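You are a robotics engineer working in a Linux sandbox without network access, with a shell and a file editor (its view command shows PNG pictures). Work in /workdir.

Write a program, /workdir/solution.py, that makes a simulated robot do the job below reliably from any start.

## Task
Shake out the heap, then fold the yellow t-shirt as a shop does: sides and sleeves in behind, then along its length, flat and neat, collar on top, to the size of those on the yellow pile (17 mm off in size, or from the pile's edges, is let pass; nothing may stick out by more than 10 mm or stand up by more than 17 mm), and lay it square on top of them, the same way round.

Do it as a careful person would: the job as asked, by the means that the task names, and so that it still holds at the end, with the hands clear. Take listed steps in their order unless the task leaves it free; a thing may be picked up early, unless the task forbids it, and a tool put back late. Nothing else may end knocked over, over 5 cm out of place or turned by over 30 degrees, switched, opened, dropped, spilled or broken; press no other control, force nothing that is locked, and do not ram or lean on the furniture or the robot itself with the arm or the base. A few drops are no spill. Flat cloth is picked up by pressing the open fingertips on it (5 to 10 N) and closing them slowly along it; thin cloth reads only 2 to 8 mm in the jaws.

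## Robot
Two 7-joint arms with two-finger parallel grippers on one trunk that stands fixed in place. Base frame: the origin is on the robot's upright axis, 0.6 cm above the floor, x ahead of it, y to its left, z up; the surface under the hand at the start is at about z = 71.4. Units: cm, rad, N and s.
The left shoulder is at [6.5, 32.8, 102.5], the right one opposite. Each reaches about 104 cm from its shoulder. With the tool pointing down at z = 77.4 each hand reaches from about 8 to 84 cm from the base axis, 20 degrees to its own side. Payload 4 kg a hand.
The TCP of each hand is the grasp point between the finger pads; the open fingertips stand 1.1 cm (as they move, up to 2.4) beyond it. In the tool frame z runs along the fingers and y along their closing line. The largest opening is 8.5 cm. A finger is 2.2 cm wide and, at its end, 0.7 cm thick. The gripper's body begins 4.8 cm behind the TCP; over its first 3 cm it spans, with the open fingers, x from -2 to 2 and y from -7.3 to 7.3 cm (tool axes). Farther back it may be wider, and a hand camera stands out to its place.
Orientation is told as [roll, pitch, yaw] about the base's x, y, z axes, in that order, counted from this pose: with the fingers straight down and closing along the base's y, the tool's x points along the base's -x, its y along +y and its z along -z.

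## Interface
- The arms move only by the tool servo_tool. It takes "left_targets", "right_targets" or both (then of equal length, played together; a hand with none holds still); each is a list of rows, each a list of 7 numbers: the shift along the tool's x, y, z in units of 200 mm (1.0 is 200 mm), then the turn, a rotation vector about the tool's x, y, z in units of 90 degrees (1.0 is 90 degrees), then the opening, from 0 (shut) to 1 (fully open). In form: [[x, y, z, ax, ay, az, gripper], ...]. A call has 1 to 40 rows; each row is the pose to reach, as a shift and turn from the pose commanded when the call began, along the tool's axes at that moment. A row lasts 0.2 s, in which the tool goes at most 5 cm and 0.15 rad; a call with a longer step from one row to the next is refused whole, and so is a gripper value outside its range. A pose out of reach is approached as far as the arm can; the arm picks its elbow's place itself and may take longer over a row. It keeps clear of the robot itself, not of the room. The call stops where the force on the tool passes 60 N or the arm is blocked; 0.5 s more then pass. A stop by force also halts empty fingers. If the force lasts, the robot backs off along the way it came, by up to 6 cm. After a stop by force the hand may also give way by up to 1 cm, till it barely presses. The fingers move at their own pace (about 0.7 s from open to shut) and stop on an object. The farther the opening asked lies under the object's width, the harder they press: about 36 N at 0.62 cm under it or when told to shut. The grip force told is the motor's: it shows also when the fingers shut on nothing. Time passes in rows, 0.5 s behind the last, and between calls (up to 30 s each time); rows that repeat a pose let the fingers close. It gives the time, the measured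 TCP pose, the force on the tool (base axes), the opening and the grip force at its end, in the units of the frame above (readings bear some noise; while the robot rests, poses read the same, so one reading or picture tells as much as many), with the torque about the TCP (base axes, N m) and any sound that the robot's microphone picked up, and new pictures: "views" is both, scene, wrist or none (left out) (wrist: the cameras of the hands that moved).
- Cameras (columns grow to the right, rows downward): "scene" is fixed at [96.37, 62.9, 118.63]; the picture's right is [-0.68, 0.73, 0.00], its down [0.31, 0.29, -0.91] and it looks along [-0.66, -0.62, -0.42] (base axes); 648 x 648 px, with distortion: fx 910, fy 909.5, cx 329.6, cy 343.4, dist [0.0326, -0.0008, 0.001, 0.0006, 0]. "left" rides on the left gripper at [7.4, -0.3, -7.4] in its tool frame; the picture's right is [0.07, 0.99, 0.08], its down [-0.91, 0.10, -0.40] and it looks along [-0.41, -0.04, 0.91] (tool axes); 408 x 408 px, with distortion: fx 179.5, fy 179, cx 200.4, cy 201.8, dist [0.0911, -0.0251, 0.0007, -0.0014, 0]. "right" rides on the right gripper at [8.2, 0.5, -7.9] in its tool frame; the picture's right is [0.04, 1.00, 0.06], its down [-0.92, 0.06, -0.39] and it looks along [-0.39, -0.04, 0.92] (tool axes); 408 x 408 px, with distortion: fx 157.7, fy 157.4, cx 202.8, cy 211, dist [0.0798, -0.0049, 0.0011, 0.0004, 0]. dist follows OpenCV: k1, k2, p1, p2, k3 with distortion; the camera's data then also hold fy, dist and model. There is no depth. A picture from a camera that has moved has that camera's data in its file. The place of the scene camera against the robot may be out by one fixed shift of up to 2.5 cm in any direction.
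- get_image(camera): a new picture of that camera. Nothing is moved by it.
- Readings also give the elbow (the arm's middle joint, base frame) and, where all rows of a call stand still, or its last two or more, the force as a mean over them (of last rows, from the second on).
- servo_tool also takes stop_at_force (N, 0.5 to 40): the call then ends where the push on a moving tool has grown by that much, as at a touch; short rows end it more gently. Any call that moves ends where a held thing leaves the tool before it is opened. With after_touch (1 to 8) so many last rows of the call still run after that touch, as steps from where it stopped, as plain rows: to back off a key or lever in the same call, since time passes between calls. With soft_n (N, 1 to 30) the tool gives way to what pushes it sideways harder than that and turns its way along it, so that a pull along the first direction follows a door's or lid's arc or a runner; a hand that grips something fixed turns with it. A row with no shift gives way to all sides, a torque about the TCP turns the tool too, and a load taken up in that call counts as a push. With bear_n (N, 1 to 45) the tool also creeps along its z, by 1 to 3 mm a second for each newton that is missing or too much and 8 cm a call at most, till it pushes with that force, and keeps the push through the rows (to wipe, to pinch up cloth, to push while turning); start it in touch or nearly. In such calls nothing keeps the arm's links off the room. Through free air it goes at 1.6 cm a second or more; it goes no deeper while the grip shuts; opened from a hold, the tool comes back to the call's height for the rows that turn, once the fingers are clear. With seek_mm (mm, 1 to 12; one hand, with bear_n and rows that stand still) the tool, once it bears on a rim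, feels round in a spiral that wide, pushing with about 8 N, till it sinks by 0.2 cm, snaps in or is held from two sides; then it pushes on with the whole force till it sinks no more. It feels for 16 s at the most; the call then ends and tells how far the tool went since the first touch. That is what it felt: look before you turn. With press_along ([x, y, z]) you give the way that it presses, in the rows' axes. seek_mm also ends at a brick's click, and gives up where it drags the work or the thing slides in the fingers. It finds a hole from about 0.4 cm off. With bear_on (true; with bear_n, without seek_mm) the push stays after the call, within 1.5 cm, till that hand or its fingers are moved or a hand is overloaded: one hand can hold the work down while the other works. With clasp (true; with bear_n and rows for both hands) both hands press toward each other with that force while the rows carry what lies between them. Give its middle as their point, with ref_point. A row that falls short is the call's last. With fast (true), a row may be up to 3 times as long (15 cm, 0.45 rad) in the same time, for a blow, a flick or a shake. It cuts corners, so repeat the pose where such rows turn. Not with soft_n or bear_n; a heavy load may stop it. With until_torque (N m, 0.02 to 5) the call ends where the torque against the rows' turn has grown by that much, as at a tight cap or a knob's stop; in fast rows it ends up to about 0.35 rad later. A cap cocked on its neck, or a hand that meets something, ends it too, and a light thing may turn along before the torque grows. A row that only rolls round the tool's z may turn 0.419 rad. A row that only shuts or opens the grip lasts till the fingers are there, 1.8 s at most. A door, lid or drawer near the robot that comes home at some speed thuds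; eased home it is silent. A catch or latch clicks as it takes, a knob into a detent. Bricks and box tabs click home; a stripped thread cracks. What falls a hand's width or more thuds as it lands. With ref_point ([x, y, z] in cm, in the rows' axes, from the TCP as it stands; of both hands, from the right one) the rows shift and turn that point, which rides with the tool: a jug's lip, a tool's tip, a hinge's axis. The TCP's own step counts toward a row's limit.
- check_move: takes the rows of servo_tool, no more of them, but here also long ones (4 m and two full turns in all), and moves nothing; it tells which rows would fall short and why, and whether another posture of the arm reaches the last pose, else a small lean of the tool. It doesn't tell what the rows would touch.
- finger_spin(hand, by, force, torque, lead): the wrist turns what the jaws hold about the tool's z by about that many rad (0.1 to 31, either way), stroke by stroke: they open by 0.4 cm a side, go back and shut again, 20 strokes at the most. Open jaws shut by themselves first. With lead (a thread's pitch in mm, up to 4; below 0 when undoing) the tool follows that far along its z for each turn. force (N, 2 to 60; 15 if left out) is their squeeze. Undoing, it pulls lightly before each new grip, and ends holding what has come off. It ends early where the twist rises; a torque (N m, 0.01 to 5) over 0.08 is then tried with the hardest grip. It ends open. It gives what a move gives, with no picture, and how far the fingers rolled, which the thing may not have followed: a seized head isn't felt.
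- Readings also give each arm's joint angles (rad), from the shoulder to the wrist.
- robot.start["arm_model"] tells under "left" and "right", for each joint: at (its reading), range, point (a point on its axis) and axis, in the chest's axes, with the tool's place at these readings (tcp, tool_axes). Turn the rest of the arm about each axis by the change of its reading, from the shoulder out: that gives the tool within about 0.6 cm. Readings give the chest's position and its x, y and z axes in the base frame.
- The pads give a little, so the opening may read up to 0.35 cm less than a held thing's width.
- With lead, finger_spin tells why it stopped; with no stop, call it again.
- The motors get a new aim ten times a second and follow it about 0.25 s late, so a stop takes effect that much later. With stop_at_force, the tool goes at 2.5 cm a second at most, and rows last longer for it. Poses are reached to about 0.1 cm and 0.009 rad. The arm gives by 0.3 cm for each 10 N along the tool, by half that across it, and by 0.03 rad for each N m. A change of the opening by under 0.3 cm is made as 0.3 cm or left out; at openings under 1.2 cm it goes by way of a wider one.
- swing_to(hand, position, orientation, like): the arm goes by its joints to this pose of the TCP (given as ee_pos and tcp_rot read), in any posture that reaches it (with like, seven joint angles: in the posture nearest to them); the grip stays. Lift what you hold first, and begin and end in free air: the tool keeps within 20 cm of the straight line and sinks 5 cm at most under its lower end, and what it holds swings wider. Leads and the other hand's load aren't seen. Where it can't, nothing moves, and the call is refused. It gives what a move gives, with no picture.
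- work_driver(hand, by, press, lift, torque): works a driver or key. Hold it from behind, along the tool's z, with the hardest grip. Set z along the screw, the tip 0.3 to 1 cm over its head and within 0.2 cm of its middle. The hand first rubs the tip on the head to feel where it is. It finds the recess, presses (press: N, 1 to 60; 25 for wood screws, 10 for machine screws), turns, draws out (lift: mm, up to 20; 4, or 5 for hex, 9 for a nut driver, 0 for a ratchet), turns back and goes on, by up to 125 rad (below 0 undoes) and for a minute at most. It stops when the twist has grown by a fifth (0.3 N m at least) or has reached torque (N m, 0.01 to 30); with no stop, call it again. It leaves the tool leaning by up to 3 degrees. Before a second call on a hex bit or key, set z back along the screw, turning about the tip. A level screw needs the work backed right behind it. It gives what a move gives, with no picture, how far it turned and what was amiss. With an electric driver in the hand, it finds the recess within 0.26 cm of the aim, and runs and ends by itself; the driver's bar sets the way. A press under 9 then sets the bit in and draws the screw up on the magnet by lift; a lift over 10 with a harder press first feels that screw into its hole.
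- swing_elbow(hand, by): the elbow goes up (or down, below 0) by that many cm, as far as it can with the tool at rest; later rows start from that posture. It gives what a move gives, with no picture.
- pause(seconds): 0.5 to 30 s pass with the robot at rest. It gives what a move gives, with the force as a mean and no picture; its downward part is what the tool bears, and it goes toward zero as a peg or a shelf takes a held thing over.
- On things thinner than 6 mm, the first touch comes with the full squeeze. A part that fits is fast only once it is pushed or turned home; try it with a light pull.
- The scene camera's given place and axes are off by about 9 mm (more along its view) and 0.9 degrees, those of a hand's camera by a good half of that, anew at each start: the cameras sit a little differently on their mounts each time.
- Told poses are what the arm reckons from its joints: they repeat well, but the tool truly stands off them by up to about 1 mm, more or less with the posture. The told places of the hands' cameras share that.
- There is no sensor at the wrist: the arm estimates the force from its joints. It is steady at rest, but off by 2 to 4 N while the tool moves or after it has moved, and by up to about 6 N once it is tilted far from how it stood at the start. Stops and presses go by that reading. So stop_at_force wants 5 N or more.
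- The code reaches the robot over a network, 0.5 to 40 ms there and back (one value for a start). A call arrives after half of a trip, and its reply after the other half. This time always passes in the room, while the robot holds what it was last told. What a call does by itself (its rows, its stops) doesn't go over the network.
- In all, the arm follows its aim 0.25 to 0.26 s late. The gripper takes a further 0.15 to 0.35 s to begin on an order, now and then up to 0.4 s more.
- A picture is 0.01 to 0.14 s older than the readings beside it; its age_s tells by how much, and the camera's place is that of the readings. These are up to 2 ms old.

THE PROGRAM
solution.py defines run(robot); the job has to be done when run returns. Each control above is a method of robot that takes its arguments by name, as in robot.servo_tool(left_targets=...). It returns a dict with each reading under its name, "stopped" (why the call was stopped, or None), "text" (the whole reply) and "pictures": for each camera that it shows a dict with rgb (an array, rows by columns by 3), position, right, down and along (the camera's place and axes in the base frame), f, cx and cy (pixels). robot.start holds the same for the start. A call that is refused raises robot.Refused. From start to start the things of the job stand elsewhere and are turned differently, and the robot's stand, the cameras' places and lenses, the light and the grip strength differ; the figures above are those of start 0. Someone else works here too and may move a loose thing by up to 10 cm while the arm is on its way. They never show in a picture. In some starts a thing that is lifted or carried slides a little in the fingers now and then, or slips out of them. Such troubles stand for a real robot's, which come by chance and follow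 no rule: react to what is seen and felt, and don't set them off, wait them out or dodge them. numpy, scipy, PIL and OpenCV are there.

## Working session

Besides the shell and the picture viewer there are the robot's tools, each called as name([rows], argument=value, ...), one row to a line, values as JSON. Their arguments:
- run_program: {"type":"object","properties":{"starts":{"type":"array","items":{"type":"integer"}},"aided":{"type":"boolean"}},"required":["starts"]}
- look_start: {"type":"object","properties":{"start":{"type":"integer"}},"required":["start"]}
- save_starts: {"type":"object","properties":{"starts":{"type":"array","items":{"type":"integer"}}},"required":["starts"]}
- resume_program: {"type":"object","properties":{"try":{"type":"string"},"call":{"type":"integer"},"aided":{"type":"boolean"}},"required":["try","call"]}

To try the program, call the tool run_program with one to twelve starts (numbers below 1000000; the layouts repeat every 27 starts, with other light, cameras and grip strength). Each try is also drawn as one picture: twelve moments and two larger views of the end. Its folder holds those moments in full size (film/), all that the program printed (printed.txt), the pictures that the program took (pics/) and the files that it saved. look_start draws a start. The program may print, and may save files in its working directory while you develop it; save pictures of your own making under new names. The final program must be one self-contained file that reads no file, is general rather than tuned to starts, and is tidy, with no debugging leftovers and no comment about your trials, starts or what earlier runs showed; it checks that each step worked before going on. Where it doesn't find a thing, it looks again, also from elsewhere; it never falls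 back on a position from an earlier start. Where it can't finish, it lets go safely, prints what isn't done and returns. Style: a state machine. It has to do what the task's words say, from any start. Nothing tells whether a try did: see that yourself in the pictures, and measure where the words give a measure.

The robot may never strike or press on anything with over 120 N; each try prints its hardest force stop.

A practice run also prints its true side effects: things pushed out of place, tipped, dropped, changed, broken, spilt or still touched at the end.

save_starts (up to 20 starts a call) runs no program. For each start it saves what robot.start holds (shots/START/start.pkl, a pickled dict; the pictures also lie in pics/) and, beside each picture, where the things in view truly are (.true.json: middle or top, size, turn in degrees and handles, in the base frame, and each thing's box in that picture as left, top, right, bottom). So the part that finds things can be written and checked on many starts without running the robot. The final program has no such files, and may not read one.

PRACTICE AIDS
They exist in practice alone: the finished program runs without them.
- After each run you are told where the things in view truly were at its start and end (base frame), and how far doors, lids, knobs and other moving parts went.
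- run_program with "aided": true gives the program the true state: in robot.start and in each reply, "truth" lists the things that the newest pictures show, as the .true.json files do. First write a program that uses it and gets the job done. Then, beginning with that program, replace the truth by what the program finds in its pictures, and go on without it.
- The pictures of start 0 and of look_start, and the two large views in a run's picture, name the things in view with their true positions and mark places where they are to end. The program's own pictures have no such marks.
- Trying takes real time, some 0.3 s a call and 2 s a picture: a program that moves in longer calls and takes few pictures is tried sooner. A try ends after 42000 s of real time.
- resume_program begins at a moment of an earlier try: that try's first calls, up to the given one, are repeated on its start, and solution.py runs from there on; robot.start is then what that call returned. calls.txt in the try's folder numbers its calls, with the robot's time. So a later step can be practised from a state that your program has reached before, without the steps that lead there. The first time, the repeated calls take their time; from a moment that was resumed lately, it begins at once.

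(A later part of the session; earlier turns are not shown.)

```bash
cd /workdir && cat src/m_bench.py src/n_hands.py
```

```text
# ---------------------------------------------------------------- working at the table

PILE_HEIGHT = 3.6        # of the top shirt's print over the table, until both are measured
SAFE = 16.0              # the height at which empty hands pass over everything on the table
SIDE = {"left": 1.0, "right": -1.0}


class Bench(Motion):
    """The robot at its table, and what it has found there."""

    def __init__(self, robot):
        super().__init__(robot)
        self.eye = {h: Eye() for h in HANDS}
        self.z = 71.8
        self.pile_z = self.z + PILE_HEIGHT
        self.pile = self.table = None
        self.centre = None
        self.sightings = []

    def picture(self, hand):
        view = View(self.robot.get_image(camera=hand)["pictures"][hand], self.eye[hand], self.axes(hand))
        view.eye.outer_slope = view.outer_slope()
        return view

    def parked(self, hand, busy):
        """Where a hand waits while the other works at the given place."""
        arm = self.arm[hand]
        bearing = SIDE[hand] * np.clip(SIDE[hand] * arm.bearing(busy) + 0.95, -0.2, 1.15)
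        return pose(arm.shoulder[:2] + 42 * heading(bearing), self.z + 32, bearing, gap=self.at[hand][GAP])

    def travel(self, goals, least=SAFE):
        """Takes empty hands to their goals or over them, as high as the arms leave each other room for."""
        def lifted(poses, lowest):
            for height in np.linspace(SAFE, lowest, 4):
                high = {h: self.raised(h, p, max(p[Z], self.z + height)) for h, p in poses.items()}
                if self.clearance(high) > 2:
                    break
            return high

        low = lifted({h: self.at[h] for h in goals if self.at[h][Z] < self.z + SAFE - 1}, 7.0)
        over = lifted(goals, least)
        stations = ([low] if low else []) + self.in_turn({**self.at, **low}, over)
        if not self.go(*stations, step=9):
            for h, p in over.items():
                if np.abs(self.at[h] - p)[:GAP].max() > 0.5:
                    self.swing(h, p)

    def in_turn(self, start, goals):
        """Stations to the goals: both hands at once, or one after the other where that leaves more room."""
        def room(stations):
            least, now = 6.0, start
            for station in stations:
                goal = {**now, **station}
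                for t in (0.25, 0.5, 0.75, 1.0):
                    least = min(least, self.clearance({h: now[h] + t * (goal[h] - now[h]) for h in HANDS}))
                now = goal
            return least

        singly = [{h: p} for h, p in goals.items()]
        return max([[goals], singly, singly[::-1]], key=room)

    def raised(self, hand, p, z):
        q = changed(p, z - p[Z])
        leant = self.arm[hand].leaning(q)
        return q if leant is None else leant

    def watch(self, hand, xy, z, distance, turn=0.0, aside=(0.0, 0.0), park=True):
        """A picture of a place from above, or None where the hand can't get there."""
        p = self.arm[hand].watching(np.r_[xy, z], distance, turn, aside)
        if p is None or p[Z] < self.z + 13:
            return None
        goals = {hand: p, other(hand): self.parked(other(hand), xy)} if park else {hand: p}
        if self.clearance(goals) < 3:
            return None
        self.travel(goals)
        self.rest()
        return self.picture(hand)

    def overlook(self, hand, xy, span, turn=0.0, park=True):
        """A picture that takes in so much of the table round a place, or None."""
        outer = self.eye[hand].outer_slope
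        return self.watch(hand, xy, self.z, span / (outer + INNER_SLOPE), turn, ((outer - INNER_SLOPE) / 2, 0), park)

    def nearer_hand(self, xy):
        return min(HANDS, key=lambda h: np.linalg.norm(self.arm[h].shoulder[:2] - xy))

    def look_round(self):
        """Finds the pile and the heap roughly."""
        for h in sorted(HANDS, key=lambda h: -SIDE[h] * self.at[h][Y]):
            self.swing(h, pose((42, 36 * SIDE[h]), self.z + 36, 0.0, gap=FULL_OPENING))
        views = []
        for hand, xy in (("left", (60, 20)), ("right", (60, -20)), ("right", (60, 10)), ("left", (60, -10)),
                         ("right", (48, -52)), ("left", (48, 52))):
            views.append(self.watch(hand, np.array(xy, float), self.z, 52))
            if views[-1] is None:
                views.pop()
                continue
            for spots in find_prints(views[-1], xy, 100, self.pile_z):
                self.pile = self.pile or Frame.matching(PRINT_SPOTS, spots)
            if self.pile and len(views) > 1:
                for view in views:
                    learn_colours(view, self.pile, self.pile_z)
                self.centre = find_heap(views, self.pile, self.z)
                if self.centre is not None:
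                    return
        raise Trouble("the heap and the pile weren't both found")

    def calibrate_cameras(self):
        """Looks at the pile's print from all sides, which fixes the cameras' mounts and the pile's place."""
        sightings = []
        for farther in (0, 5, -3):
            for hand in HANDS:
                for distance, turn, aside in ((30, 0, (0, 0)), (34, 1.2, (0, 0.3)), (42, 2.4, (0.1, -0.2)),
                                              (34, -1.2, (0, -0.3)), (29, -2.4, (0, 0))):
                    view = self.watch(hand, self.pile.origin, self.pile_z, distance + farther, turn, aside)
                    for spots in find_prints(view, self.pile.origin, 60, self.pile_z) if view else []:
                        self.pile = Frame.matching(PRINT_SPOTS, spots)
                        learn_colours(view, self.pile, self.pile_z)
                        sightings = [s for s in sightings if np.abs(s.spots - spots).max() < 4]
                        sightings.append(Sighting(view, spots, view.pixels(np.c_[spots, [self.pile_z] * 3])))
            fit = calibrate(sightings, self.pile_z) if len(sightings) >= 6 else None
            if fit:
                self.pile, self.pile_z = Frame.matching(PRINT_SPOTS, fit[0]), fit[1]
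                self.z, self.sightings = self.pile_z - PILE_HEIGHT, sightings
                return
            sightings = sightings[-3:]
        raise Trouble("the pile couldn't be measured")

    def map_table(self):
        views = [self.overlook(h, self.centre + farther * unit(self.centre), 58)
                 for h, farther in (("right", 5), ("right", -10), ("left", 5))]
        views = [v for v in views if v]
        heap = find_heap(views, self.pile, self.z)
        if heap is None:
            raise Trouble("the heap wasn't found again")
        self.table = table = Table(views, heap, self.z)
        grid = table.grid
        reach = np.max([np.linalg.norm(grid.points - self.arm[h].shoulder[:2], axis=2) for h in HANDS], 0)
        merit = np.minimum(table.room, 23) - 0.1 * reach
        self.centre = grid.points.reshape(-1, 2)[np.argmax(merit)].astype(float)
        return heap

    def touch_table(self, heap):
        """Feels the table's height beside the heap."""
        grid = self.table.grid
        room = np.minimum(self.table.room, np.linalg.norm(grid.points - heap, axis=2) - 13)
        merit = np.minimum(room, 9) - 0.05 * np.linalg.norm(grid.points - 0.7 * self.centre, axis=2)
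        xy = grid.points.reshape(-1, 2)[np.argmax(merit)].astype(float)
        hand = self.nearer_hand(xy)
        p = self.raised(hand, pose(xy, 0, self.arm[hand].bearing(xy), gap=1.5), self.z + 1.0)
        self.travel({hand: p, other(hand): self.parked(other(hand), xy)})
        self.go({hand: changed(p, 2)}, {hand: p, "step": 0.7})
        self.play({hand: [p] * 10}, bear_n=9)
        felt = fingertips(self.measured(hand))[:, 2].min()
        self.go({hand: changed(p, 6)})
        if abs(felt - self.z) < 1.0:
            self.z = felt
            fit = calibrate(self.sightings, self.pile_z, felt + PILE_HEIGHT)
            if fit:
                self.pile, self.pile_z = Frame.matching(PRINT_SPOTS, fit[0]), fit[1]


# ---------------------------------------------------------------- handling cloth

# Where the inner fingertip comes down, the way from there into the cloth, the opening,
# how much the closing direction matters, and how thick the cloth lies there.
Grip = namedtuple("Grip", "xy inward gap strict thick")

# Where a held point goes and how high over the table, how far the cloth has been turned
# by then, how far it has been turned over (0.5 while it hangs), and how the fingers lean.
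Stop = namedtuple("Stop", "xy height turn over lean", defaults=(0.0, 0.5, (0.0, 0.0)))

LEANS = [np.arange(*limits) for limits in ((0, 0.24, 0.05), (0.25, 0.69, 0.05), (0.7, 1.06, 0.05), (-0.25, -0.64, -0.05))]
MOST_TURN = 2.7
APPROACH = 7.0           # the height from which two hands come down to a pinch


class Hands(Bench):
    """Plans and plays pinches, and the ways that the pinched cloth is carried."""

    def body_height(self, hand, p):
        middles, radii = self.arm[hand].balls(p)
        return (middles[2:12, 2] - radii[2:12]).min() - self.z

    def crowding(self, hand, p, height):
        """How far the hand's body reaches into other things, if these are that high."""
        middles, radii = (part[2:12] for part in self.arm[hand].balls(p))
        over = np.maximum(middles[:, 2] - self.z - height, 0)
        aside = np.maximum(self.table.off_things(middles[:, :2]), 0)
        return max(0.0, (radii - np.hypot(over, aside)).max())

    def pinches(self, hand, grip, floor=0.0):
        """(cost, open pose, shut pose) of the ways to take a grip, cheapest first."""
        arm, found = self.arm[hand], []
        bearing = arm.bearing(grip.xy)
        for off, side in product(np.radians(np.arange(-75, 76, 15)), (1, -1)):
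            closing = heading(angle_of(grip.inward) + off)
            turn = wrap(angle_of(closing) + side * np.pi / 2 - bearing)
            for leans in LEANS if abs(turn) < MOST_TURN else ():
                for lean in leans:
                    tilt = lean * heading(bearing + turn) + grip.thick / grip.gap * closing
                    p = pose(grip.xy - closing * grip.gap / 2, self.z + floor + np.sin(abs(lean)), bearing + turn,
                             tilt, grip.gap)
                    if arm.reaches(p) and arm.reaches(changed(p, 3)):
                        p = set_down(p, self.z + floor)
                        found.append((grip.strict * off ** 2 + lean ** 2 + 0.02 * turn ** 2,
                                      p, changed(p, gap=0.0, shift=closing * grip.gap / 2)))
                        break
        if not floor:
            found = [(cost + 0.03 * self.crowding(hand, p, 10.0), p, shut) for cost, p, shut in found
                     if self.table.off_things(fingertips(p)[:, :2]).min() > 0.3 and self.table.edge.into(p[:2])[0] > 0.3
                     and self.crowding(hand, p, 4.0) < 0.3 and self.body_height(hand, p) > 0]
        return sorted(found, key=lambda f: f[0])

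    def holding(self, hand, stop, yaw, lean):
        """A pose in reach that holds cloth at the stop, or None."""
        arm = self.arm[hand]
        if abs(yaw - arm.bearing(stop.xy)) > MOST_TURN:
            return None
        p = arm.leaning(pose(stop.xy, self.z + stop.height, yaw, lean + stop.lean), 1.6)
        if p is None or not arm.reaches(p):
            return None
        p = changed(set_down(changed(p, gap=1.5), p[Z]), gap=0.0)
        return p if self.body_height(hand, p) > min(stop.height - 1.0, 5.0) else None

    def dodging(self, hand, stop, beside, spread):
        """The lean that takes a wrist away from the other arm, whose hand is at the stop beside."""
        shoulder = self.arm[other(hand)].shoulder[:2]
        line = Frame(shoulder, angle_of(beside.xy - shoulder))
        along, aside = line.into(stop.xy) - line.into(beside.xy)
        if along > 0:
            return unit(beside.xy - stop.xy) * np.clip(0.035 * (spread - np.hypot(along, aside)), 0, 0.7)
        lean = np.clip(0.035 * (spread - SIDE[hand] * aside), 0, 0.9)
        return lean * unit(-SIDE[hand] * line.left - along / 15 * heading(self.arm[hand].bearing(stop.xy)))

    def carries(self, hand, pinches, course, dodges, toward, most):
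        """(cost, poses, balls) of the best ways to carry a pinch along the course.

        As far as it can, the hand turns and leans with the cloth between its pads, so that this is
        bent but not wrung; `toward` points from the held edge into the cloth.
        """
        cloth, trials = Frame((0, 0), angle_of(toward)), []
        for cost, p, shut in pinches:
            closing, lean = unit(cloth.into((shut - p)[:2])), cloth.into(p[LEAN_X:GAP])
            twist, slant = -2 * angle_of(closing), angle_of(closing) + lean @ across(closing)
            for turned, leant in ((1, 1), (1, 0.5), (1, 0), (0.7, 0), (0.35, 0), (0, 0))[:6 if abs(twist) > 0.6 else 3]:
                hanging = leant * np.sign(slant) * np.clip(abs(slant) - 0.3, 0, 0.9)
                wrung = 0.25 * (twist * (1 - turned)) ** 2 + 0.4 * (slant - hanging) ** 2
                trials.append((cost + wrung + 0.03 * (twist * turned) ** 2, p, shut, twist * turned, leant * lean, hanging))
        found = []
        for cost, p, shut, twist, lying, hanging in sorted(trials, key=lambda t: t[0]):
            path = [p, shut]
            for stop, dodge in zip(course, dodges):
                flat = 1 - 2 * stop.over
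                lean = Frame((0, 0), cloth.angle + stop.turn).out(lying * (flat, abs(flat)) + (0, (1 - abs(flat)) * hanging))
                lean += unit(dodge) * max(0, unit(dodge) @ (dodge - lean))
                path.append(self.holding(hand, stop, p[YAW] + stop.turn + stop.over * twist, lean))
                if path[-1] is None:
                    break
            else:
                halfway = [(a + b) / 2 for a, b in zip(path[1:], path[2:])]
                over = self.raised(hand, p, self.z + APPROACH)
                found.append((cost, path, [self.arm[hand].balls(q) for q in path + halfway + [over]]))
                if len(found) == most:
                    break
        return found

    def plan(self, grips, courses, toward, hands=None):
        """The poses, from the pinch on, of the hands that best take these grips along their courses; or None."""
        orders = [hands] if hands else list(permutations(HANDS, len(grips)))
        pinches = {(h, k): self.pinches(h, grips[k]) for order in orders for k, h in enumerate(order)}
        for spread in (20, 27, 34, 42) if len(grips) > 1 else (0,):
            options = []
            for order in orders:
                ways = []
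                for k, h in enumerate(order):
                    leans = [self.dodging(h, *stops, spread) for stops in zip(courses[k], courses[-1 - k])]
                    ways.append(self.carries(h, pinches[h, k], courses[k], leans, toward, 50 if spread else 1))
                far = sum(np.linalg.norm(g.xy - self.arm[h].shoulder[:2]) for g, h in zip(grips, order))
                options += [(sum(w[0] for w in choice) + 0.002 * far, order, choice) for choice in product(*ways)]
            for cost, order, choice in sorted(options, key=lambda o: o[0]):
                if not spread or all(room_between(*balls) > 1.5 for balls in zip(choice[0][2], choice[1][2])):
                    print('PLAN %.2f' % cost, spread, *[(h, w[1][0][:6], w[1][:5][-1][3:6], w[1][-1][3:6]) for h, w in zip(order, choice)])  #DEV
                    self.cost = cost, spread  #DEV
                    return {h: w[1] for h, w in zip(order, choice)}
        return None

    def grip_at(self, tip, inward, bite, strict=0.6, thick=0.13, giving_way=None):
        """A grip on a corner or edge; deeper in, or along the way given, where other things leave no room."""
        gap = bite + 1.2
        for moved in np.arange(0.0, 6.0, 0.5):
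            xy = tip + bite * inward + moved * (inward if giving_way is None else giving_way)
            if self.table.off_things(xy - (gap + 0.7) * inward)[0] > 1.0 \
                    and self.table.edge.into(xy - gap / 2 * inward)[0] > 0.5:
                break
        return Grip(xy, inward, gap, strict, thick)

    def pinch(self, paths, park=True):
        """Takes the cloth at the start of each path; a hand that misses tries again farther in."""
        idle = {h: self.parked(h, self.centre) for h in HANDS if park and h not in paths}
        self.travel({**idle, **{h: path[0] for h, path in paths.items()}}, APPROACH if len(paths) > 1 else SAFE)
        ways = {h: unit((path[1] - path[0])[:2]) for h, path in paths.items()}
        missing = list(paths)
        for deeper in (0.0, 0.7, 1.5):
            self.nip({h: changed(paths[h][0], gap=paths[h][0][GAP] + deeper, shift=deeper / 2 * ways[h])
                      for h in missing}, ways)
            snap(self)  #DEV
            missing = [h for h in paths if self.opening(h) < (0.18 if deeper < 1 else 0.1)]
            if not missing:
                return
            print('MISSED', missing)  #DEV
            self.let_go(*missing, gap=2.0)
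            self.go({h: changed(self.at[h], 2.5) for h in missing})
        raise Trouble("a pinch took no cloth")

    def nip(self, poses, ways):
        """Presses the open fingertips on the cloth, and shuts the outer finger along it against the inner one."""
        above, shutting = {}, {}
        for h, p in poses.items():
            along = tool_frame(p)[1][:, 2]
            above[h] = changed(p, 0.2 - 0.6 * along[2], shift=-0.6 * along[:2])
        self.carry({h: changed(p, 3.0) for h, p in above.items()}, {"step": 1.1, **above}, empty=True)
        self.play({h: [p] * 5 for h, p in above.items()}, bear_n=8)
        for h, p in poses.items():
            sink = np.clip(self.at[h][Z] - p[Z] - 0.1, 0, 0.2)
            shutting[h] = [changed(self.at[h], -sink, gap * p[GAP], moved * p[GAP] * ways[h])
                           for gap, moved in ((0.8, 0.0), (0.6, 0.12), (0.45, 0.27), (0.33, 0.4), (0.0, 0.4))]
        self.play(shutting)

    def holds(self, hand):
        return self.at[hand][GAP] == 0 and self.opening(hand) > 0.06

    def carry(self, *stations, step=4.6, empty=False):
        """Goes through the stations, and checks that the hands got there with what they hold."""
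        arrived = self.go(*stations, step=step)
        if not empty and not all(self.holds(h) for h in HANDS if h in stations[-1]):
            raise Trouble("the cloth slipped out of a hand")
        off = max(np.linalg.norm(self.at[h][:3] - stations[-1][h][:3]) for h in HANDS if h in stations[-1])
        if not arrived and off > 1.5:
            raise Trouble("a hand didn't get to its place")

    def follow(self, paths, first=0, last=None, step=4.6):
        """Carries the pinched cloth through these stops of its course."""
        stations = [dict(zip(paths, poses)) for poses in zip(*paths.values())][2:]
        self.carry(*stations[first:last], step=step)
        snap(self)  #DEV

    def let_go(self, *hands, gap=4.5):
        self.play({h: [changed(self.at[h], gap=gap)] for h in hands})

    def wipe_off(self, ways, length=2.0, gap=2.5):
        """Opens a little and strokes the pinched cloth flat, each hand along its way."""
        self.let_go(*ways, gap=gap)
        ends = {h: self.raised(h, changed(self.at[h], shift=length * way), self.at[h][Z]) for h, way in ways.items()}
        self.go({"step": 1.0, **ends}, {"step": 2.0, **{h: self.raised(h, p, p[Z] + 4) for h, p in ends.items()}})
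        snap(self)  #DEV

    def carrying(self, hand, xy, height, yaw=None, lean=(0.0, 0.0)):
        """A pose in reach that holds cloth high over a place."""
        arm = self.arm[hand]
        bearing = arm.bearing(xy)
        turn = 0.0 if yaw is None else np.clip(yaw - bearing, -2.5, 2.5)
        p = arm.leaning(pose(xy, self.z + height, bearing + turn, lean), 1.6)
        if p is None:
            raise Trouble("a place is out of reach")
        return p

    def carrying_pair(self, frame, width, height, yaws):
        """Poses that hold cloth left and right of a frame, with the wrists spread as far as the arms need."""
        for spread in np.arange(0.0, 0.81, 0.05):
            poses = {h: self.carrying(h, frame.out((0, SIDE[h] * width / 2)), height, yaws[h],
                                      -SIDE[h] * spread * frame.left) for h in HANDS}
            if self.clearance(poses) > 2.5:
                return poses
        raise Trouble("the arms are in each other's way")

    def shake(self, *hands, by=9.0):
        """Two quick strokes down and up, unless a joint would have to swing far for them."""
        ends = [[self.arm[h].joints(changed(self.at[h], dz)) for dz in (-1, -by)] for h in hands]
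        if all(a is not None and b is not None and np.abs(a - b)[::2].max() < 0.5 for a, b in ends):
            self.play({h: [changed(self.at[h], dz) for dz in (-by, 0, -by, 0, 0)] for h in hands}, fast=True)
        else: print('NOSHAKE', ends)  #DEV
```

```bash
cd /workdir && cat src/s_states.py
```

```text
# ---------------------------------------------------------------- the job

FOLDED = np.array([22.3, 18.5])           # length and width of a shirt on the pile
FOLDED_PRINT = np.array([-3.5, 1.0])      # the middle of its print
HEM_SHORT = 2.8          # how far short of the collar's tips the hem is to end
CURL = 0.8               # how far outside a side's crease the fold is aimed
HEM_BITE = 2.5
MOST_LOOKS = 30


def blend(a, b, share, turn):
    """The frame that share of the way from a to b, which differ by that turn."""
    return Frame(a.origin + share * (b.origin - a.origin), a.angle + share * turn)


def arc(xy, crease, land):
    """The course that folds a held point over a crease (a frame on it that points the way of the fold)."""
    radius = -crease.into(xy)[0]
    return [Stop(xy + crease.ahead * radius * (t + (1 - np.cos(np.pi * t)) / 2),
                 np.sin(np.pi * t) * (0.8 * radius + 0.3) + land * t, over=t) for t in np.arange(1, 7) / 6]


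class Folding(Hands):
    """The state machine. Each state is a method that gives the next state, or None at the end."""

    def __init__(self, robot):
        super().__init__(robot)
        self.place = None         # where the shirt is to lie flat, front down
        self.blot = None          # the cloth as last seen
        self.shirt = None         # the shirt's own frame as last seen
        self.laid = []            # where the hands last laid it down
        self.shaken = False
        self.face_up = True
        self.looks = self.troubles = 0
        self.done = False

    def work(self, state):
        """Runs the states; after a step that fails, the shirt is put down and looked at anew."""
        while state:
            mark(self, state)  #DEV
            try:
                state = state()
            except (Trouble, self.robot.Refused) as trouble:
                print(f"{state.__name__}: {trouble}")
                self.troubles += 1
                if state == self.finish:
                    return
                hopeless = self.place is None or self.troubles > V['troubles'] or self.looks > V['looks']
                state = self.finish if hopeless else self.recover

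    # -- seeing the cloth

    def look(self, xy=None, span=54.0, height=0.3, hand=None, park=True):
        """Finds the cloth in a picture that takes in so much of the table round a place."""
        xy = self.place.out((21, 0)) if xy is None else xy
        pile = np.c_[np.tile(self.pile.out(rectangle(24, 20)), (2, 1)), [self.z] * 4 + [self.pile_z] * 4]
        near = self.nearer_hand(xy)
        for h, wider in ((hand, 0), (hand, 8)) if hand else ((near, 0), (other(near), 0), (near, 10)):
            turn = np.clip(wrap(self.table.edge.angle - self.arm[h].bearing(xy)), -0.6, 0.6)
            view = self.overlook(h, xy, span + wider, turn, park)
            self.blot = view and find_cloth(view, self.centre, self.z + height, pile)
            if self.blot:
                if park: snap(self)  #DEV
                return self.blot
        raise Trouble("the shirt wasn't seen")

    def is_face_up(self, flat):
        """Whether the front of the shirt's lower part faces up; as believed where that can't be seen."""
        if self.blot.grid.area(self.blot.inked) < 3:
            return self.face_up and not flat
        return self.blot.grid.area(self.blot.wheels) > 0.25 * self.blot.grid.area(self.blot.inked)

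    # -- states

    def survey(self):
        self.look_round()
        self.calibrate_cameras()
        heap = self.map_table()
        self.touch_table(heap)
        self.place = self.choose_place()
        save_survey(self, heap)  #DEV
        return self.sort_out

    def choose_place(self):
        """The best place for the flat shirt: collar at the near edge, clear of things, hem in reach."""
        edge = self.table.edge

        def cost(place):
            rim = self.table.off_things(place.out(RIM))
            reach = max(np.linalg.norm(place.out((2, -8 * SIDE[h])) - self.arm[h].shoulder[:2]) for h in HANDS)
            ledge = edge.into(place.out([[41.6, 9.3], [41.6, -9.3]]))[:, 0].min()
            return (2 * max(0, 3.5 - rim[RIM[:, 0] > 20].min()) + 2 * max(0, 4 - rim[RIM[:, 0] < 20].min())
                    + 0.05 * max(0, reach - 88) ** 2 + 1.5 * max(0, 0.5 - ledge) ** 2 + 0.3 * ledge
                    + 20 * wrap(place.angle + np.pi - edge.angle) ** 2)

        middle = edge.into(self.centre)[1]
        return min((Frame(edge.out((v, middle + u)), edge.angle + np.pi + turn) for v, u, turn
                    in product(np.arange(40, 46, 0.5), np.arange(-12, 12.1, 0.5), np.arange(-0.2, 0.21, 0.1))), key=cost)

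    def sort_out(self):
        """Looks how the shirt lies, and picks what brings it nearer to lying flat on its front."""
        self.looks += 1
        if self.looks > V['looks']:
            raise Trouble("the shirt wouldn't come to lie neatly")
        blot = self.look()
        agreement, self.shirt = blot.hem()
        print('SEEN area %.0f hem %.2f ink %.1f/%.1f' % (blot.area, agreement, blot.grid.area(blot.inked), blot.grid.area(blot.wheels)))  #DEV
        if not self.shaken or blot.area < 600:
            return self.shake_out
        if agreement < 0.87:
            return self.lift_by_tips
        body = blot.fit(BODY_RIM, self.shirt)
        flat = blot.agreement(BODY_RIM, body) > 0.8 and abs(body.into(self.shirt.origin)[0]) < 2.5
        self.face_up = self.is_face_up(flat)
        print('   flat %.2f up %s rolled %.1f off' % (blot.agreement(BODY_RIM, body), self.face_up, body.into(self.shirt.origin)[0]), self.place.into(body.origin), np.degrees(wrap(body.angle - self.place.angle)))  #DEV
        if not flat or self.face_up or abs(wrap(body.angle - self.place.angle)) > 0.25 \
                or np.linalg.norm(body.origin - self.place.origin) > 5:
            return self.lift_by_hem
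        self.shirt = body
        return self.fold_first_side

    def shake_out(self):
        """Shakes the shirt from one hand, then from its lowest end, and takes the end that is lowest then."""
        blot = self.blot
        tip = blot.outline[np.argmax(np.linalg.norm(blot.outline - blot.middle, axis=1)
                                     + 3 * np.minimum(self.table.grid.read(self.table.room, blot.outline), 6))]
        hand = self.nearer_hand(tip)
        self.take_end(hand, tip, park=True)
        self.trail(hand)
        self.let_go(hand)
        self.go({hand: self.parked(hand, self.centre), other(hand): self.raised(other(hand), self.at[other(hand)], self.z + 20)}, step=9)
        self.trail(other(hand))
        self.shaken = True
        return self.spread

    def take_end(self, hand, tip, park=False):
        grip = self.grip_at(tip, self.blot.inward(tip), 3.0, strict=0.3)
        for _, p, shut in self.pinches(hand, grip):
            if park or self.clearance({hand: p}) > 2:
                return self.pinch({hand: [p, shut]}, park)
        raise Trouble("the shirt's end can't be reached")

    def trail(self, hand):
        """Shakes the held shirt, trails it over the table, and takes its last end with the other hand."""
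        line = Frame(self.place.out((22, 0)), self.table.edge.angle + SIDE[hand] * np.pi / 2)
        self.carry({hand: self.raised(hand, self.at[hand], self.z + 22)},
                   {hand: self.carrying(hand, line.out((-12, 0)), 58)}, step=9)
        self.shake(hand)
        self.carry({hand: self.carrying(hand, line.out((-14, 0)), 50)},
                   {hand: self.carrying(hand, line.out((23, 0)), 17)}, step=6)
        outline = self.look(line.out((-8, 0)), 40, 0.6, other(hand), park=False).outline
        away = outline - self.at[hand][:2]
        self.take_end(other(hand), outline[np.argmax(np.linalg.norm(away, axis=1) * (away @ line.ahead < 0))])

    def lift_by_tips(self):
        """Takes two far corners, other than the pair that it was laid down by."""
        tips = self.blot.tips(2.15)
        fresh = [all(np.linalg.norm(tip - xy) > 9 for xy in self.laid) for tip in tips]
        pairs = [(np.linalg.norm(tips[a] - tips[b]), a, b) for a, b in combinations(range(len(tips)), 2)
                 if fresh[a] or fresh[b]]
        for distance, *pair in sorted(pairs, reverse=True)[:3]:
            ends = sorted((tips[k] for k in pair), key=lambda tip: -tip @ self.table.edge.left)
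            grips = [self.grip_at(tip, self.blot.inward(tip), 2.6, strict=0.5) for tip in ends]
            turn = wrap(angle_of(self.table.edge.left) - angle_of(ends[0] - ends[1]))
            paths = distance > 34 and self.plan(grips, [[Stop(g.xy, 20, turn, 0)] for g in grips],
                                                self.table.edge.ahead, HANDS)
            if paths:
                self.pinch(paths)
                return self.spread
        return self.shake_out

    def spread(self):
        """Stretches and shakes the shirt between both hands, and draws it over the near edge onto the table."""
        span = (self.at["left"] - self.at["right"])[:3]
        start = Frame((self.at["left"] + self.at["right"]) / 2, angle_of(span) - np.pi / 2)
        edge = self.table.edge
        lane = Frame(edge.out((0, edge.into(self.place.out((22, 0)))[1])), edge.angle)
        turn, width = wrap(edge.angle - start.angle), np.linalg.norm(span) - 3
        yaws = {h: self.at[h][YAW] for h in HANDS}

        def station(ahead, height, share=1.0, aside=0.0, narrower=0.0):
            frame = blend(start, Frame(lane.out((ahead, aside)), 0), share, turn)
            return self.carrying_pair(frame, width - narrower, height, {h: yaws[h] + share * turn for h in HANDS})

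        def crowding(end):
            aside, narrower = end
            room = self.table.off_things(lane.out([[33, aside + s * (width - narrower) / 2] for s in (1, -1)]))
            return 4 * np.maximum(6.5 - room, 0).sum() + narrower + 0.7 * abs(aside)

        self.carry(*[station(6, 20 + 28 * share, share) for share in np.linspace(0, 1, 4)], step=8)
        self.shake(*HANDS)
        while width < 52 and (self.force("right") - self.force("left"))[:2] @ edge.left < 8:
            width += 2
            self.carry(station(6, 48))
        width -= 2
        print('WIDTH', width)  #DEV
        self.carry(station(6, 48))
        self.shake(*HANDS)
        aside, narrower = min(product(range(-7, 8), range(11)), key=crowding)
        print('END', aside, narrower)  #DEV
        self.carry(station(-6, 44, aside=aside), station(-3, 12, aside=aside), station(26, 10, aside=aside),
                   station(33, 4, aside=aside, narrower=narrower))
        self.laid, self.face_up = [self.at[h][:2] for h in HANDS], True
        self.let_go(*HANDS)
        return self.sort_out

    def hem_plan(self, hem, corners, goal, over, by_edge):
        """Paths that take the shirt by its hem's corners and lay it in the goal, turned over or not."""
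        grips = [self.grip_at(*corner, HEM_BITE) for corner in corners]
        way = -1 if over else 1
        turn = wrap(angle_of(way * goal.ahead) - hem.angle)
        if abs(turn) > 2.3:
            return None
        inset = HEM_BITE / np.sqrt(2)
        back = self.table.edge.into(goal.origin)[0]
        laying = ([(back - 6, 48), (back + 5, 44), (back + 3, 12), (back / 2, 9)] if by_edge else [(26, 48), (26, 36), (15, 18)])
        laying = [(*s, 0.5) for s in laying] + [(inset + 5, 5, 0.2 + 0.6 * over), (inset, 0.8, over)]
        frames = [Frame(goal.out((x, 0)), hem.angle + turn) for x, _, _ in laying]
        start = Frame(hem.out((9, 0)), hem.angle)
        courses = []
        for side in (1, -1):
            held = (0, side * (HEM[1] - inset))
            courses.append([Stop(blend(start, frames[0], share, turn).out(held), height, share * turn)
                            for share, height in ((0, 16), (0.25, 32), (0.6, 44))]
                           + [Stop(frame.out(held), height, turn, part)
                              for frame, (_, height, part) in zip(frames, laying)])
        return self.plan(grips, courses, hem.ahead)

    def lift_by_hem(self):
        """Lays the shirt on its front in its place; or sideways first, where the hands have to change corners."""
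        corners = [self.blot.corner(self.shirt, HEM * m) for m in (1, MIRROR)]
        goal = self.place
        paths = self.hem_plan(self.shirt, corners, goal, self.face_up, True)
        sign = SIDE[self.nearer_hand(self.centre)]
        for turn in sign * np.array([-1.5, -1.7, -1.9, 1.5, 1.3, 1.7, -1.3]):
            if not paths:
                goal = Frame(self.place.out((24, 0)) - 15 * heading(self.place.angle + turn), self.place.angle + turn)
                later = [(goal.out(HEM * m), unit(goal.out((1, -1) * m) - goal.origin)) for m in (np.ones(2), MIRROR)]
                paths = (self.hem_plan(goal, later, self.place, False, True)
                         and self.hem_plan(self.shirt, corners, goal, self.face_up, False))
                print('SIDEWAYS', turn, bool(paths))  #DEV
        if not paths:
            return self.lift_by_tips
        self.pinch(paths)
        self.follow(paths, 0, 4, step=8)
        if goal is self.place:
            self.shake(*HANDS)
        self.follow(paths, 4)
        self.laid, self.face_up = [self.at[h][:2] for h in HANDS], False
        self.wipe_off({h: unit(np.sign(goal.into(self.at[h][:2])[1]) * goal.left - goal.ahead) for h in HANDS})
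        return self.sort_out

    def fold(self, grips, crease, landings):
        """Folds the gripped cloth over a crease, with a hand for each grip, and sets it down at these heights."""
        way = crease.ahead
        paths = self.plan(grips, [arc(g.xy, crease, land) for g, land in zip(grips, landings)], way)
        if not paths:
            raise Trouble("the fold is out of reach")
        self.pinch(paths)
        self.follow(paths, 0, 3, step=3.0)
        self.follow(paths, 3, step=3.0)
        self.wipe_off({h: 2 * (g.inward @ way) * way - g.inward for h, g in zip(paths, grips)})

    def fold_side(self, side, line):
        """Folds in a side and its sleeve along a line of the shirt's frame."""
        shirt, blot, flip = self.shirt, self.blot, np.array([1, side])
        outward = side * shirt.left
        low, high = shirt.out(line) + CURL * outward
        corner, inward = blot.corner(shirt, HEM * flip)
        cuff = blot.farthest(outward, shirt.out(SLEEVE * flip), 7)
        grips = [self.grip_at(corner, unit(inward - 0.3 * outward), 3.5, giving_way=shirt.ahead),
                 self.grip_at(cuff, blot.inward(cuff), 3.0, strict=0.5)]
        self.fold(grips, Frame(low, angle_of(high - low) - side * np.pi / 2), (1.1, 1.3))

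    def fold_first_side(self):
        """Folds in the side that is toward the pile."""
        self.fold_side(1, CREASE)
        rim = RIM[(RIM[:, 1] < 7) & (RIM[:, 1] > -16)]
        self.shirt = self.look(self.shirt.out((21, 0)), height=0.5).fit(rim, self.shirt)
        print('SIDE', self.blot.agreement(rim, self.shirt), profile(self.blot, self.shirt, (2, 10, 20, 30, 38)))  #DEV
        if self.blot.agreement(rim, self.shirt) < 0.7 or np.abs(self.blot.flank(self.shirt, CREASE) - CREASE).max() > 2:
            raise Trouble("the first side doesn't lie neatly")
        return self.fold_second_side

    def fold_second_side(self):
        """Folds in the other side, at the pile's width from the first crease."""
        self.fold_side(-1, self.blot.flank(self.shirt, CREASE) - CREASE * [0, 2])
        strip, length, width = self.look(self.shirt.out((21, 0)), height=0.9).box(self.shirt.angle)
        print('STRIP', length, width, self.blot.excess(strip, length, width), profile(self.blot, self.shirt, (2, 10, 20, 30, 38)))  #DEV
        if abs(width - FOLDED[1]) > 2 or length < 40 or self.blot.excess(strip, length, width) > 2:
            raise Trouble("the second side doesn't lie neatly")
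        return self.fold_length

    def end_grips(self, frame, aside, bite, thick):
        """Grips through all layers on the rear end of a folded piece, so far to each side of its middle line."""
        grips = []
        for side in (1, -1):
            line = frame.out(np.linspace((-30, side * aside), (0, side * aside), 300))
            xy = line[np.argmax(self.blot.inside(line) > 0)] + bite * frame.ahead
            grips.append(Grip(xy, unit(frame.ahead - 0.3 * side * frame.left), max(4.8, bite + 1.4), 0.6, thick))
        return grips

    def fold_length(self):
        """Folds the hem onto the shoulders."""
        strip, _, width = self.blot.box(self.shirt.angle)
        self.fold(self.end_grips(strip, width / 2 - V['in2'], 2.8, 0.35),
                  Frame(strip.out((-V['short'] / 2, 0)), strip.angle), (V['land2'], V['land2']))
        self.shirt = Frame(strip.out((FOLDED[0] / 2, 0)), strip.angle)
        return self.draw_from_edge

    def measure_fold(self):
        """Finds the folded shirt and checks its shape; gives its length."""
        self.shirt, *size = self.look(self.shirt.origin, 42, 1.5).box(self.shirt.angle)
        print('PACKET', *size, self.blot.excess(self.shirt, *size), profile(self.blot, self.shirt, (-8, -4, 0, 4, 8)))  #DEV
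        if np.abs(size - FOLDED).max() > V['tol'] + 1.4 or self.blot.excess(self.shirt, *size) > V['tol'] + 1.1:
            raise Trouble("the fold isn't neat")
        return size[0]

    def draw_from_edge(self):
        """Draws the folded shirt away from the table's edge, so that fingers have room before its collar."""
        length = self.measure_fold()
        packet = self.shirt
        way = 5.5 - self.table.edge.into(packet.out((length / 2, 0)))[0]
        if way > 2:
            grip = self.grip_at(packet.out((-length / 2, 0)), packet.ahead, 2.8, 2.0, 0.3)
            paths = self.plan([grip], [[Stop(grip.xy - d * packet.ahead, 0.8, 0, 0) for d in (0.5, way)]], packet.ahead)
            if not paths:
                raise Trouble("the fold is out of reach")
            self.pinch(paths)
            self.follow(paths, step=1.5)
            self.wipe_off({h: -packet.ahead for h in paths}, 1.0, 3.5)
        return self.stack

    def find_pile(self):
        for hand, distance in ((self.nearer_hand(self.pile.origin), 34), ("left", 50), ("right", 50)):
            view = self.watch(hand, self.pile.origin, self.pile_z, distance)
            for spots in find_prints(view, self.pile.origin, 70, self.pile_z) if view else []:
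                seen = Frame.matching(PRINT_SPOTS, spots)
                if np.abs(self.pile.out(PRINT_SPOTS) - spots).max() > 0.6:
                    self.pile = seen
                return
        raise Trouble("the pile wasn't seen")

    def stack(self):
        """Takes the folded shirt by its shoulders, and lays it over onto the pile."""
        self.find_pile()
        self.measure_fold()
        packet = Frame(self.shirt.origin, self.shirt.angle + np.pi)
        grips = self.end_grips(packet, 6.3, V['bite4'], 0.8)
        turn, top = wrap(self.pile.angle - packet.angle), self.pile_z - self.z
        courses = []
        for grip in grips:
            x, y = packet.into(grip.xy)
            courses.append([Stop(packet.out((x + ahead, y)), height, 0, over)
                            for ahead, height, over in ((3, 7, 0.2), (10, 16, 0.4), (17, 25, 0.5))]
                           + [Stop(self.pile.out((ahead, y)), top + height, turn, over)
                              for ahead, height, over in ((-15, 23, 0.5), (-15, 16.5, 0.5), (-3, 12, 0.65), (4, 6, 0.85),
                                                          (V['more4'] - x, V['land4'], 1.0))])
        paths = self.plan(grips, courses, packet.ahead)
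        if not paths:
            raise Trouble("the pile is out of reach")
        self.pinch(paths)
        self.follow(paths, 0, 3, step=3.0)
        self.follow(paths, 3, 6, step=3.5)
        self.follow(paths, 6, step=2.0)
        self.wipe_off({h: unit(self.pile.ahead + 0.2 * s * self.pile.left) for h, s in zip(paths, (1, -1))}, 3.0)
        return self.check

    def check(self):
        """Looks whether the shirt lies square on the pile, print up and the same way round."""
        near = self.nearer_hand(self.pile.origin)
        for hand, span in ((near, 44), (other(near), 44), (near, 52)):
            view = self.overlook(hand, self.pile.origin, span)
            self.blot = blot = view and find_cloth(view, self.pile.origin, self.pile_z + 1.8, None)
            if blot:
                break
        else:
            raise Trouble("the pile wasn't seen")
        snap(self); stereo(self)  #DEV
        top, length, width = blot.box(self.pile.angle)  #DEV
        print('RESULT', self.pile.into(top.origin), np.degrees(top.angle - self.pile.angle), length, width, blot.excess(self.pile, *FOLDED), blot.excess(top, length, width), blot.grid.area(blot.inked), blot.inked.any() and self.pile.into(blot.grid.middle(blot.inked)), profile(blot, self.pile, (-8, -4, 0, 4, 8)))  #DEV
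        self.done = (blot.excess(self.pile, *FOLDED) < V['tol'] + 1.6 and blot.grid.area(blot.inked) > 35
                     and np.linalg.norm(self.pile.into(blot.grid.middle(blot.inked)) - FOLDED_PRINT) < 3)
        return self.finish if self.done else self.take_back

    def take_back(self):
        """Takes a shirt that lies badly off the pile again."""
        hand = self.nearer_hand(self.pile.origin)
        grip = Grip(self.pile.out((5, 0)), self.pile.ahead, 4.0, 0.0, 0.0)
        for _, p, shut in self.pinches(hand, grip, floor=self.pile_z - self.z + 1.5)[:1]:
            self.pinch({hand: [p, shut]})
        raise Trouble("the shirt didn't lie neatly on the pile")

    def recover(self):
        """Brings what the hands still hold over the middle of the table, and lets it go there."""
        hands = [h for h in HANDS if self.holds(h)]
        if hands:
            hand = hands[0]
            self.let_go(other(hand))
            self.go({h: self.raised(h, self.at[h], max(self.at[h][Z], self.z + 12)) for h in HANDS})
            self.travel({other(hand): self.parked(other(hand), self.centre)})
            self.go({hand: self.raised(hand, self.at[hand], self.z + 50)},
                    *({hand: self.carrying(hand, self.centre, height)} for height in (55, 10)), step=7)
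        self.let_go(*HANDS)
        return self.sort_out

    def finish(self):
        """Lets go, takes the hands clear, and says what is left undone."""
        if any(self.holds(h) for h in HANDS):
            self.recover()
        if self.centre is not None:
            self.travel({h: self.parked(h, self.centre) for h in HANDS})


def run(robot):
    job = Folding(robot)
    job.work(job.survey)
    print("The shirt lies folded on the pile." if job.done else "Not done: the shirt isn't folded and on the pile.")
```

```bash
cd /workdir && cat /tmp/ink.py; cat exp/dev.py exp/lib.py exp/f2.py exp/r.py mk.sh rs.sh tools/ed.py tools/common.py tools/harn.py; ls; ls runs 2>/dev/null | tail -30
```

```text
exec(open('/workdir/tools/tops.py').read())
import re
for f in sorted(glob.glob('/workdir/runs/01[378]*/log.txt')):
    run=f.split('/')[-2]; S=survey(run); txt=open(f).read(); VV={v.n:v for v in views(run,S,50)}
    for m in re.finditer(r'STATE (lift_by_hem|smooth_sleeves|fold_side|check) (\d+)',txt):
        n=int(m[2])+(3 if m[1]=='check' else 0)
        if n<52: continue
        v=VV[max(k for k in VV if k<=n)]
        pile=np.c_[np.tile(S['P'].out(rectangle(24,20)),(2,1)),[S['z']]*4+[S['pile_z']]*4]
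        if m[1]=='check':
            B=find_cloth(v,S['P'].origin,S['pile_z']+1.8,None); print('CHECK',run,B.excess(S['P'],*FOLDED),B.grid.area(B.inked),S['P'].into(B.grid.middle(B.inked))); continue
        B=find_cloth(v,S['centre'],S['z']+.3,pile); c=np.array(v.truth['own_corners'])[:,:2]; d=c[0]-c[1]; e=c[2:].mean(0)-c[:2].mean(0); up=d[0]*e[1]-d[1]*e[0]<0
        if B.inked.any() or (not up and m[1]=='lift_by_hem'): print(run,n,'truly up' if up else 'truly down','%.1f %.1f'%(B.grid.area(B.inked),B.grid.area(B.wheels)),'hem %.2f'%B.hem()[0])

import time as _time, pickle as _pickle
np.set_printoptions(precision=2, suppress=True, linewidth=160)
import builtins as _b, traceback as _tb
_LOG=None
def print(*a,**k):
    global _LOG
    if _LOG is None: _LOG=open('log.txt','w')
    k['file']=_LOG; k['flush']=True; _b.print(*a,**k)
class Spy:
    """development wrapper: logs calls and keeps pictures"""
    def __init__(s, robot):
        s._r=robot; s.start=robot.start; s.Refused=robot.Refused; s.n=0; s.t0=_time.time(); s.last=robot.start; s.truth=None
        if 'left_ee_pos' not in s.start:
            o=s.pause(seconds=.5); s.start={**s.start,**o}
        s._truth(s.start)
    def _truth(s,o):
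        for t in o.get('truth') or []:
            if t['name']=='yellow t-shirt': s.truth=t; return t
    def __getattr__(s,name):
        f=getattr(s._r,name)
        def call(**kw):
            try: o=f(**kw)
            except s.Refused as e:
                print(f'   #{s.n}+ {name} REFUSED {e}',flush=True); raise
            s.n+=1
            extra={k:v for k,v in kw.items() if not k.endswith('targets') and k not in('like','orientation','position')}
            n=[k[0]+str(len(v)) for k,v in kw.items() if k.endswith('targets')]
            line=f"   #{s.n} {name} {' '.join(n)} {extra or ''} t={o.get('time','')} real={_time.time()-s.t0:.0f}"
            if 'left_ee_pos' in o:
                s.last=o
                for h in HANDS:
                    if h+'_targets' in kw or kw.get('hand')==h or name=='pause':
                        line+=f" | {h[0]} {o[h+'_ee_pos']} F{o[h+'_contact_force']} o={o[h+'_opening']}"
            odd=[l for l in o['text'].split('\n') if not l.startswith(('time','left_','right_','chest','taken')) and 'joints allow' not in l]
            print(line,*[l[:230] for l in odd],flush=True)
            if o.get('pictures'):
                t=s._truth(o)
                if t: print('      truth',t['own_corners'],'neck',t['neck'],'open',t['lies_open'],'top',t['top_z'],{k:v for k,v in t.items() if k not in('name','centre','corners','top_z','own_corners','lies_open','neck','box')} or '')
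                _pickle.dump({'pictures':o['pictures'],'truth':o.get('truth'),'state':{k:v for k,v in s.last.items() if k not in('pictures','truth')}},open(f'c{s.n:03d}.pkl','wb'))
            return o
        return call
def run(robot):
    try: main(robot)
    except Exception as e:
        print(_tb.format_exc()); _b.print('EXC',repr(e)[:150])
        if type(robot).__name__=='Mock': raise

import os as _os
def start_number():
    d=_os.getcwd(); return int(d.rsplit('start',1)[1]) if 'start' in d else int(_os.environ['START'])
def restore(b,run):
    S=_pickle.load(open(f'/workdir/runs/{run}/survey.pkl','rb'))
    for h in HANDS: vars(b.eye[h]).update(S['eye'][h])
    b.z,b.pile_z,b.centre=S['z'],S['pile_z'],S['centre']; b.pile=Frame(S['pile']['origin'],S['pile']['angle'])
    t=b.table=object.__new__(Table); t.grid=Grid(S['heap'],(130,130),.5); t.top,t.room=S['top'],S['room']; t.free=t.room>0; t.edge=Frame(S['edge']['origin'],S['edge']['angle'])

V=dict(looks=9,troubles=12,in2=3.2,short=2.8,land2=1.9,bite4=3.9,more4=.5,land4=1.8,tol=0,stop=0)
def stereo(b,xy=None):
    if is_mock(b): return
    xy=b.pile.origin if xy is None else xy; h=b.nearer_hand(xy); o=b.eye[h].outer_slope
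    for a in(.22,-.22): b.watch(h,xy,b.pile_z+2,30/(o+.6),0,((o-.6)/2,a))
def is_mock(b): return type(b.robot._r).__name__=='Mock'
def snap(b):
    if not is_mock(b): b.robot.get_image(camera='scene')
def profile(B,F,xs):
    o=F.into(B.outline); return [(x,round(float(o[abs(o[:,0]-x)<1,1].min()),1),round(float(o[abs(o[:,0]-x)<1,1].max()),1)) for x in xs if (abs(o[:,0]-x)<1).any()]
def save_survey(b,heap):
    E=b.table.edge
    print('centre',b.centre,E.into(b.centre),'z',b.z,'pile',b.pile.origin,np.degrees(b.pile.angle),b.pile_z,'place',E.into(b.place.origin),np.degrees(wrap(b.place.angle-np.pi-E.angle)))
    _pickle.dump(dict(z=b.z,pile_z=b.pile_z,pile=vars(b.pile),centre=b.centre,eye={h:vars(e) for h,e in b.eye.items()},edge=vars(E),heap=heap,top=b.table.top,room=b.table.room),open('survey.pkl','wb'))
def mark(b,state):
    print('STATE',state.__name__,b.robot.n)
    if state.__name__=='fold_first_side' and V['stop']: V['troubles']=0
    _pickle.dump(dict(state=state.__name__,shirt=b.shirt and (b.shirt.origin,b.shirt.angle),laid=b.laid,shaken=b.shaken,face_up=b.face_up),open(f's{b.robot.n:03d}.pkl','wb'))
    if is_mock(b): b.robot._r.state(b,state.__name__)
def resumed(robot,run,call,sv=None):
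    b=Folding(Spy(robot)); restore(b,sv or run); t=b.table
    t.clear=t.grid.depth(t.free|(t.edge.into(t.grid.points)[...,0]<2.5)); b.place=b.choose_place()
    _os.system(f'cp /workdir/runs/{sv or run}/survey.pkl .')
    S=_pickle.load(open(f'/workdir/runs/{run}/s{call:03d}.pkl','rb')) if call else dict(state='sort_out',shirt=None,laid=[],sides=[],shaken=True)
    b.shirt=S['shirt'] and Frame(*S['shirt']); b.laid,b.shaken=S['laid'],S['shaken']; S['state']=S['state'].replace('fold_side','fold_first_side').replace('smooth_sleeves','fold_first_side'); b.face_up=S.get('face_up',True)
    if S['state'] not in('sort_out','stack','check','draw_from_edge'): b.look(None if S['state'] not in('fold_second_side','fold_length') else b.shirt.out((21,0)),height=.9 if S['state']=='fold_length' else .4)
    return b,getattr(b,S['state'])
def main(robot):
    print(" ",V); b=Folding(Spy(robot)); b.work(b.survey); print('DONE',b.done)
def main(robot):
    V.update(dict(stop=1)); print(" ",V); b,state=resumed(robot,'013_start2',132); b.work(state)
#!/bin/bash
cd /workdir; cat src/[a-y]_*.py exp/dev.py exp/lib.py exp/$1.py > solution.py; python3 tools/lint.py solution.py; date
#!/bin/bash
# rs.sh RUN CALL 'variants'
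cat > /workdir/exp/r.py <<F
def main(robot):
    V.update(dict($3)); print(" ",V); b,state=resumed(robot,'$1',$2); b.work(state)
F
/workdir/mk.sh r
def sub(f,a,b):
    s=open(f).read(); assert s.count(a)==1,(f,a,s.count(a)); open(f,'w').write(s.replace(a,b))
def between(f,a,b,new):
    s=open(f).read(); i=s.index(a); j=s.index(b,i) if b else len(s); open(f,'w').write(s[:i]+new+s[j:])
A,B,C,M,N,S=['/workdir/src/'+n+'.py' for n in 'a_motion b_vision c_shirt m_bench n_hands s_states'.split()]
import pickle,glob,sys,os,numpy as np,cv2,time
np.set_printoptions(precision=2,suppress=True,linewidth=170)
for f in sorted(glob.glob('/workdir/src/[a-y]_*.py')): exec(compile(open(f).read(),f,'exec'))
def load(run):
    out=[]
    for f in sorted(glob.glob(f'/workdir/runs/{run}/c*.pkl')):
        d=pickle.load(open(f,'rb')); d['n']=int(os.path.basename(f)[1:-4]); out.append(d)
    return out
def sheet(ims,cols,name='a'):
    ims=list(ims); H=max(i.shape[0] for i in ims); W=max(i.shape[1] for i in ims)
    M=np.zeros((-(-len(ims)//cols)*H,cols*W,3),np.uint8)
    for k,i in enumerate(ims): M[k//cols*H:k//cols*H+i.shape[0],k%cols*W:k%cols*W+i.shape[1]]=i
    cv2.imwrite(f'/workdir/view/{name}.png',M[...,::-1])
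def label(im,t,y=14,s=.45):
    im=np.ascontiguousarray(im); cv2.putText(im,str(t),(3,y),0,s,(0,0,0),3); cv2.putText(im,str(t),(3,y),0,s,(255,255,255),1); return im
exec(open('/workdir/tools/tops.py').read())
import pickle as _pickle, os as _os
src=open('/workdir/exp/dev.py').read(); exec(src[src.index('def restore'):]); exec(open('/workdir/exp/lib.py').read())
RUNS={int(r.split('start')[1]):os.path.basename(r) for r in glob.glob('/workdir/runs/007*')+glob.glob('/workdir/runs/012*')+glob.glob('/workdir/runs/mock*')}
def bench(run):
    class R: start=pickle.load(open(f'/workdir/shots/{int(run.split("start")[1])%27}/start.pkl','rb'))
    b=Folding(R); restore(b,run); t=b.table
    t.clear=t.grid.depth(t.free|(t.edge.into(t.grid.points)[...,0]<2.5)); b.place=b.choose_place()
    for h in HANDS: b.at[h]=b.parked(h,b.centre)
    return b
exp
mk.sh
old
pics
rs.sh
runs
shots
solution.py
src
start0
tools
view
013_start26
013_start3
013_start4
013_start8
013_start9
014_start2
015_start2
016_start2
017_start2
018_start0
018_start1
018_start10
018_start13
018_start14
018_start17
018_start20
018_start21
018_start3
018_start5
018_start6
018_start7
mock_start10
mock_start13
mock_start17
mock_start19
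mock_start22
mock_start24
mock_start25
mock_start6
mock_start7
```

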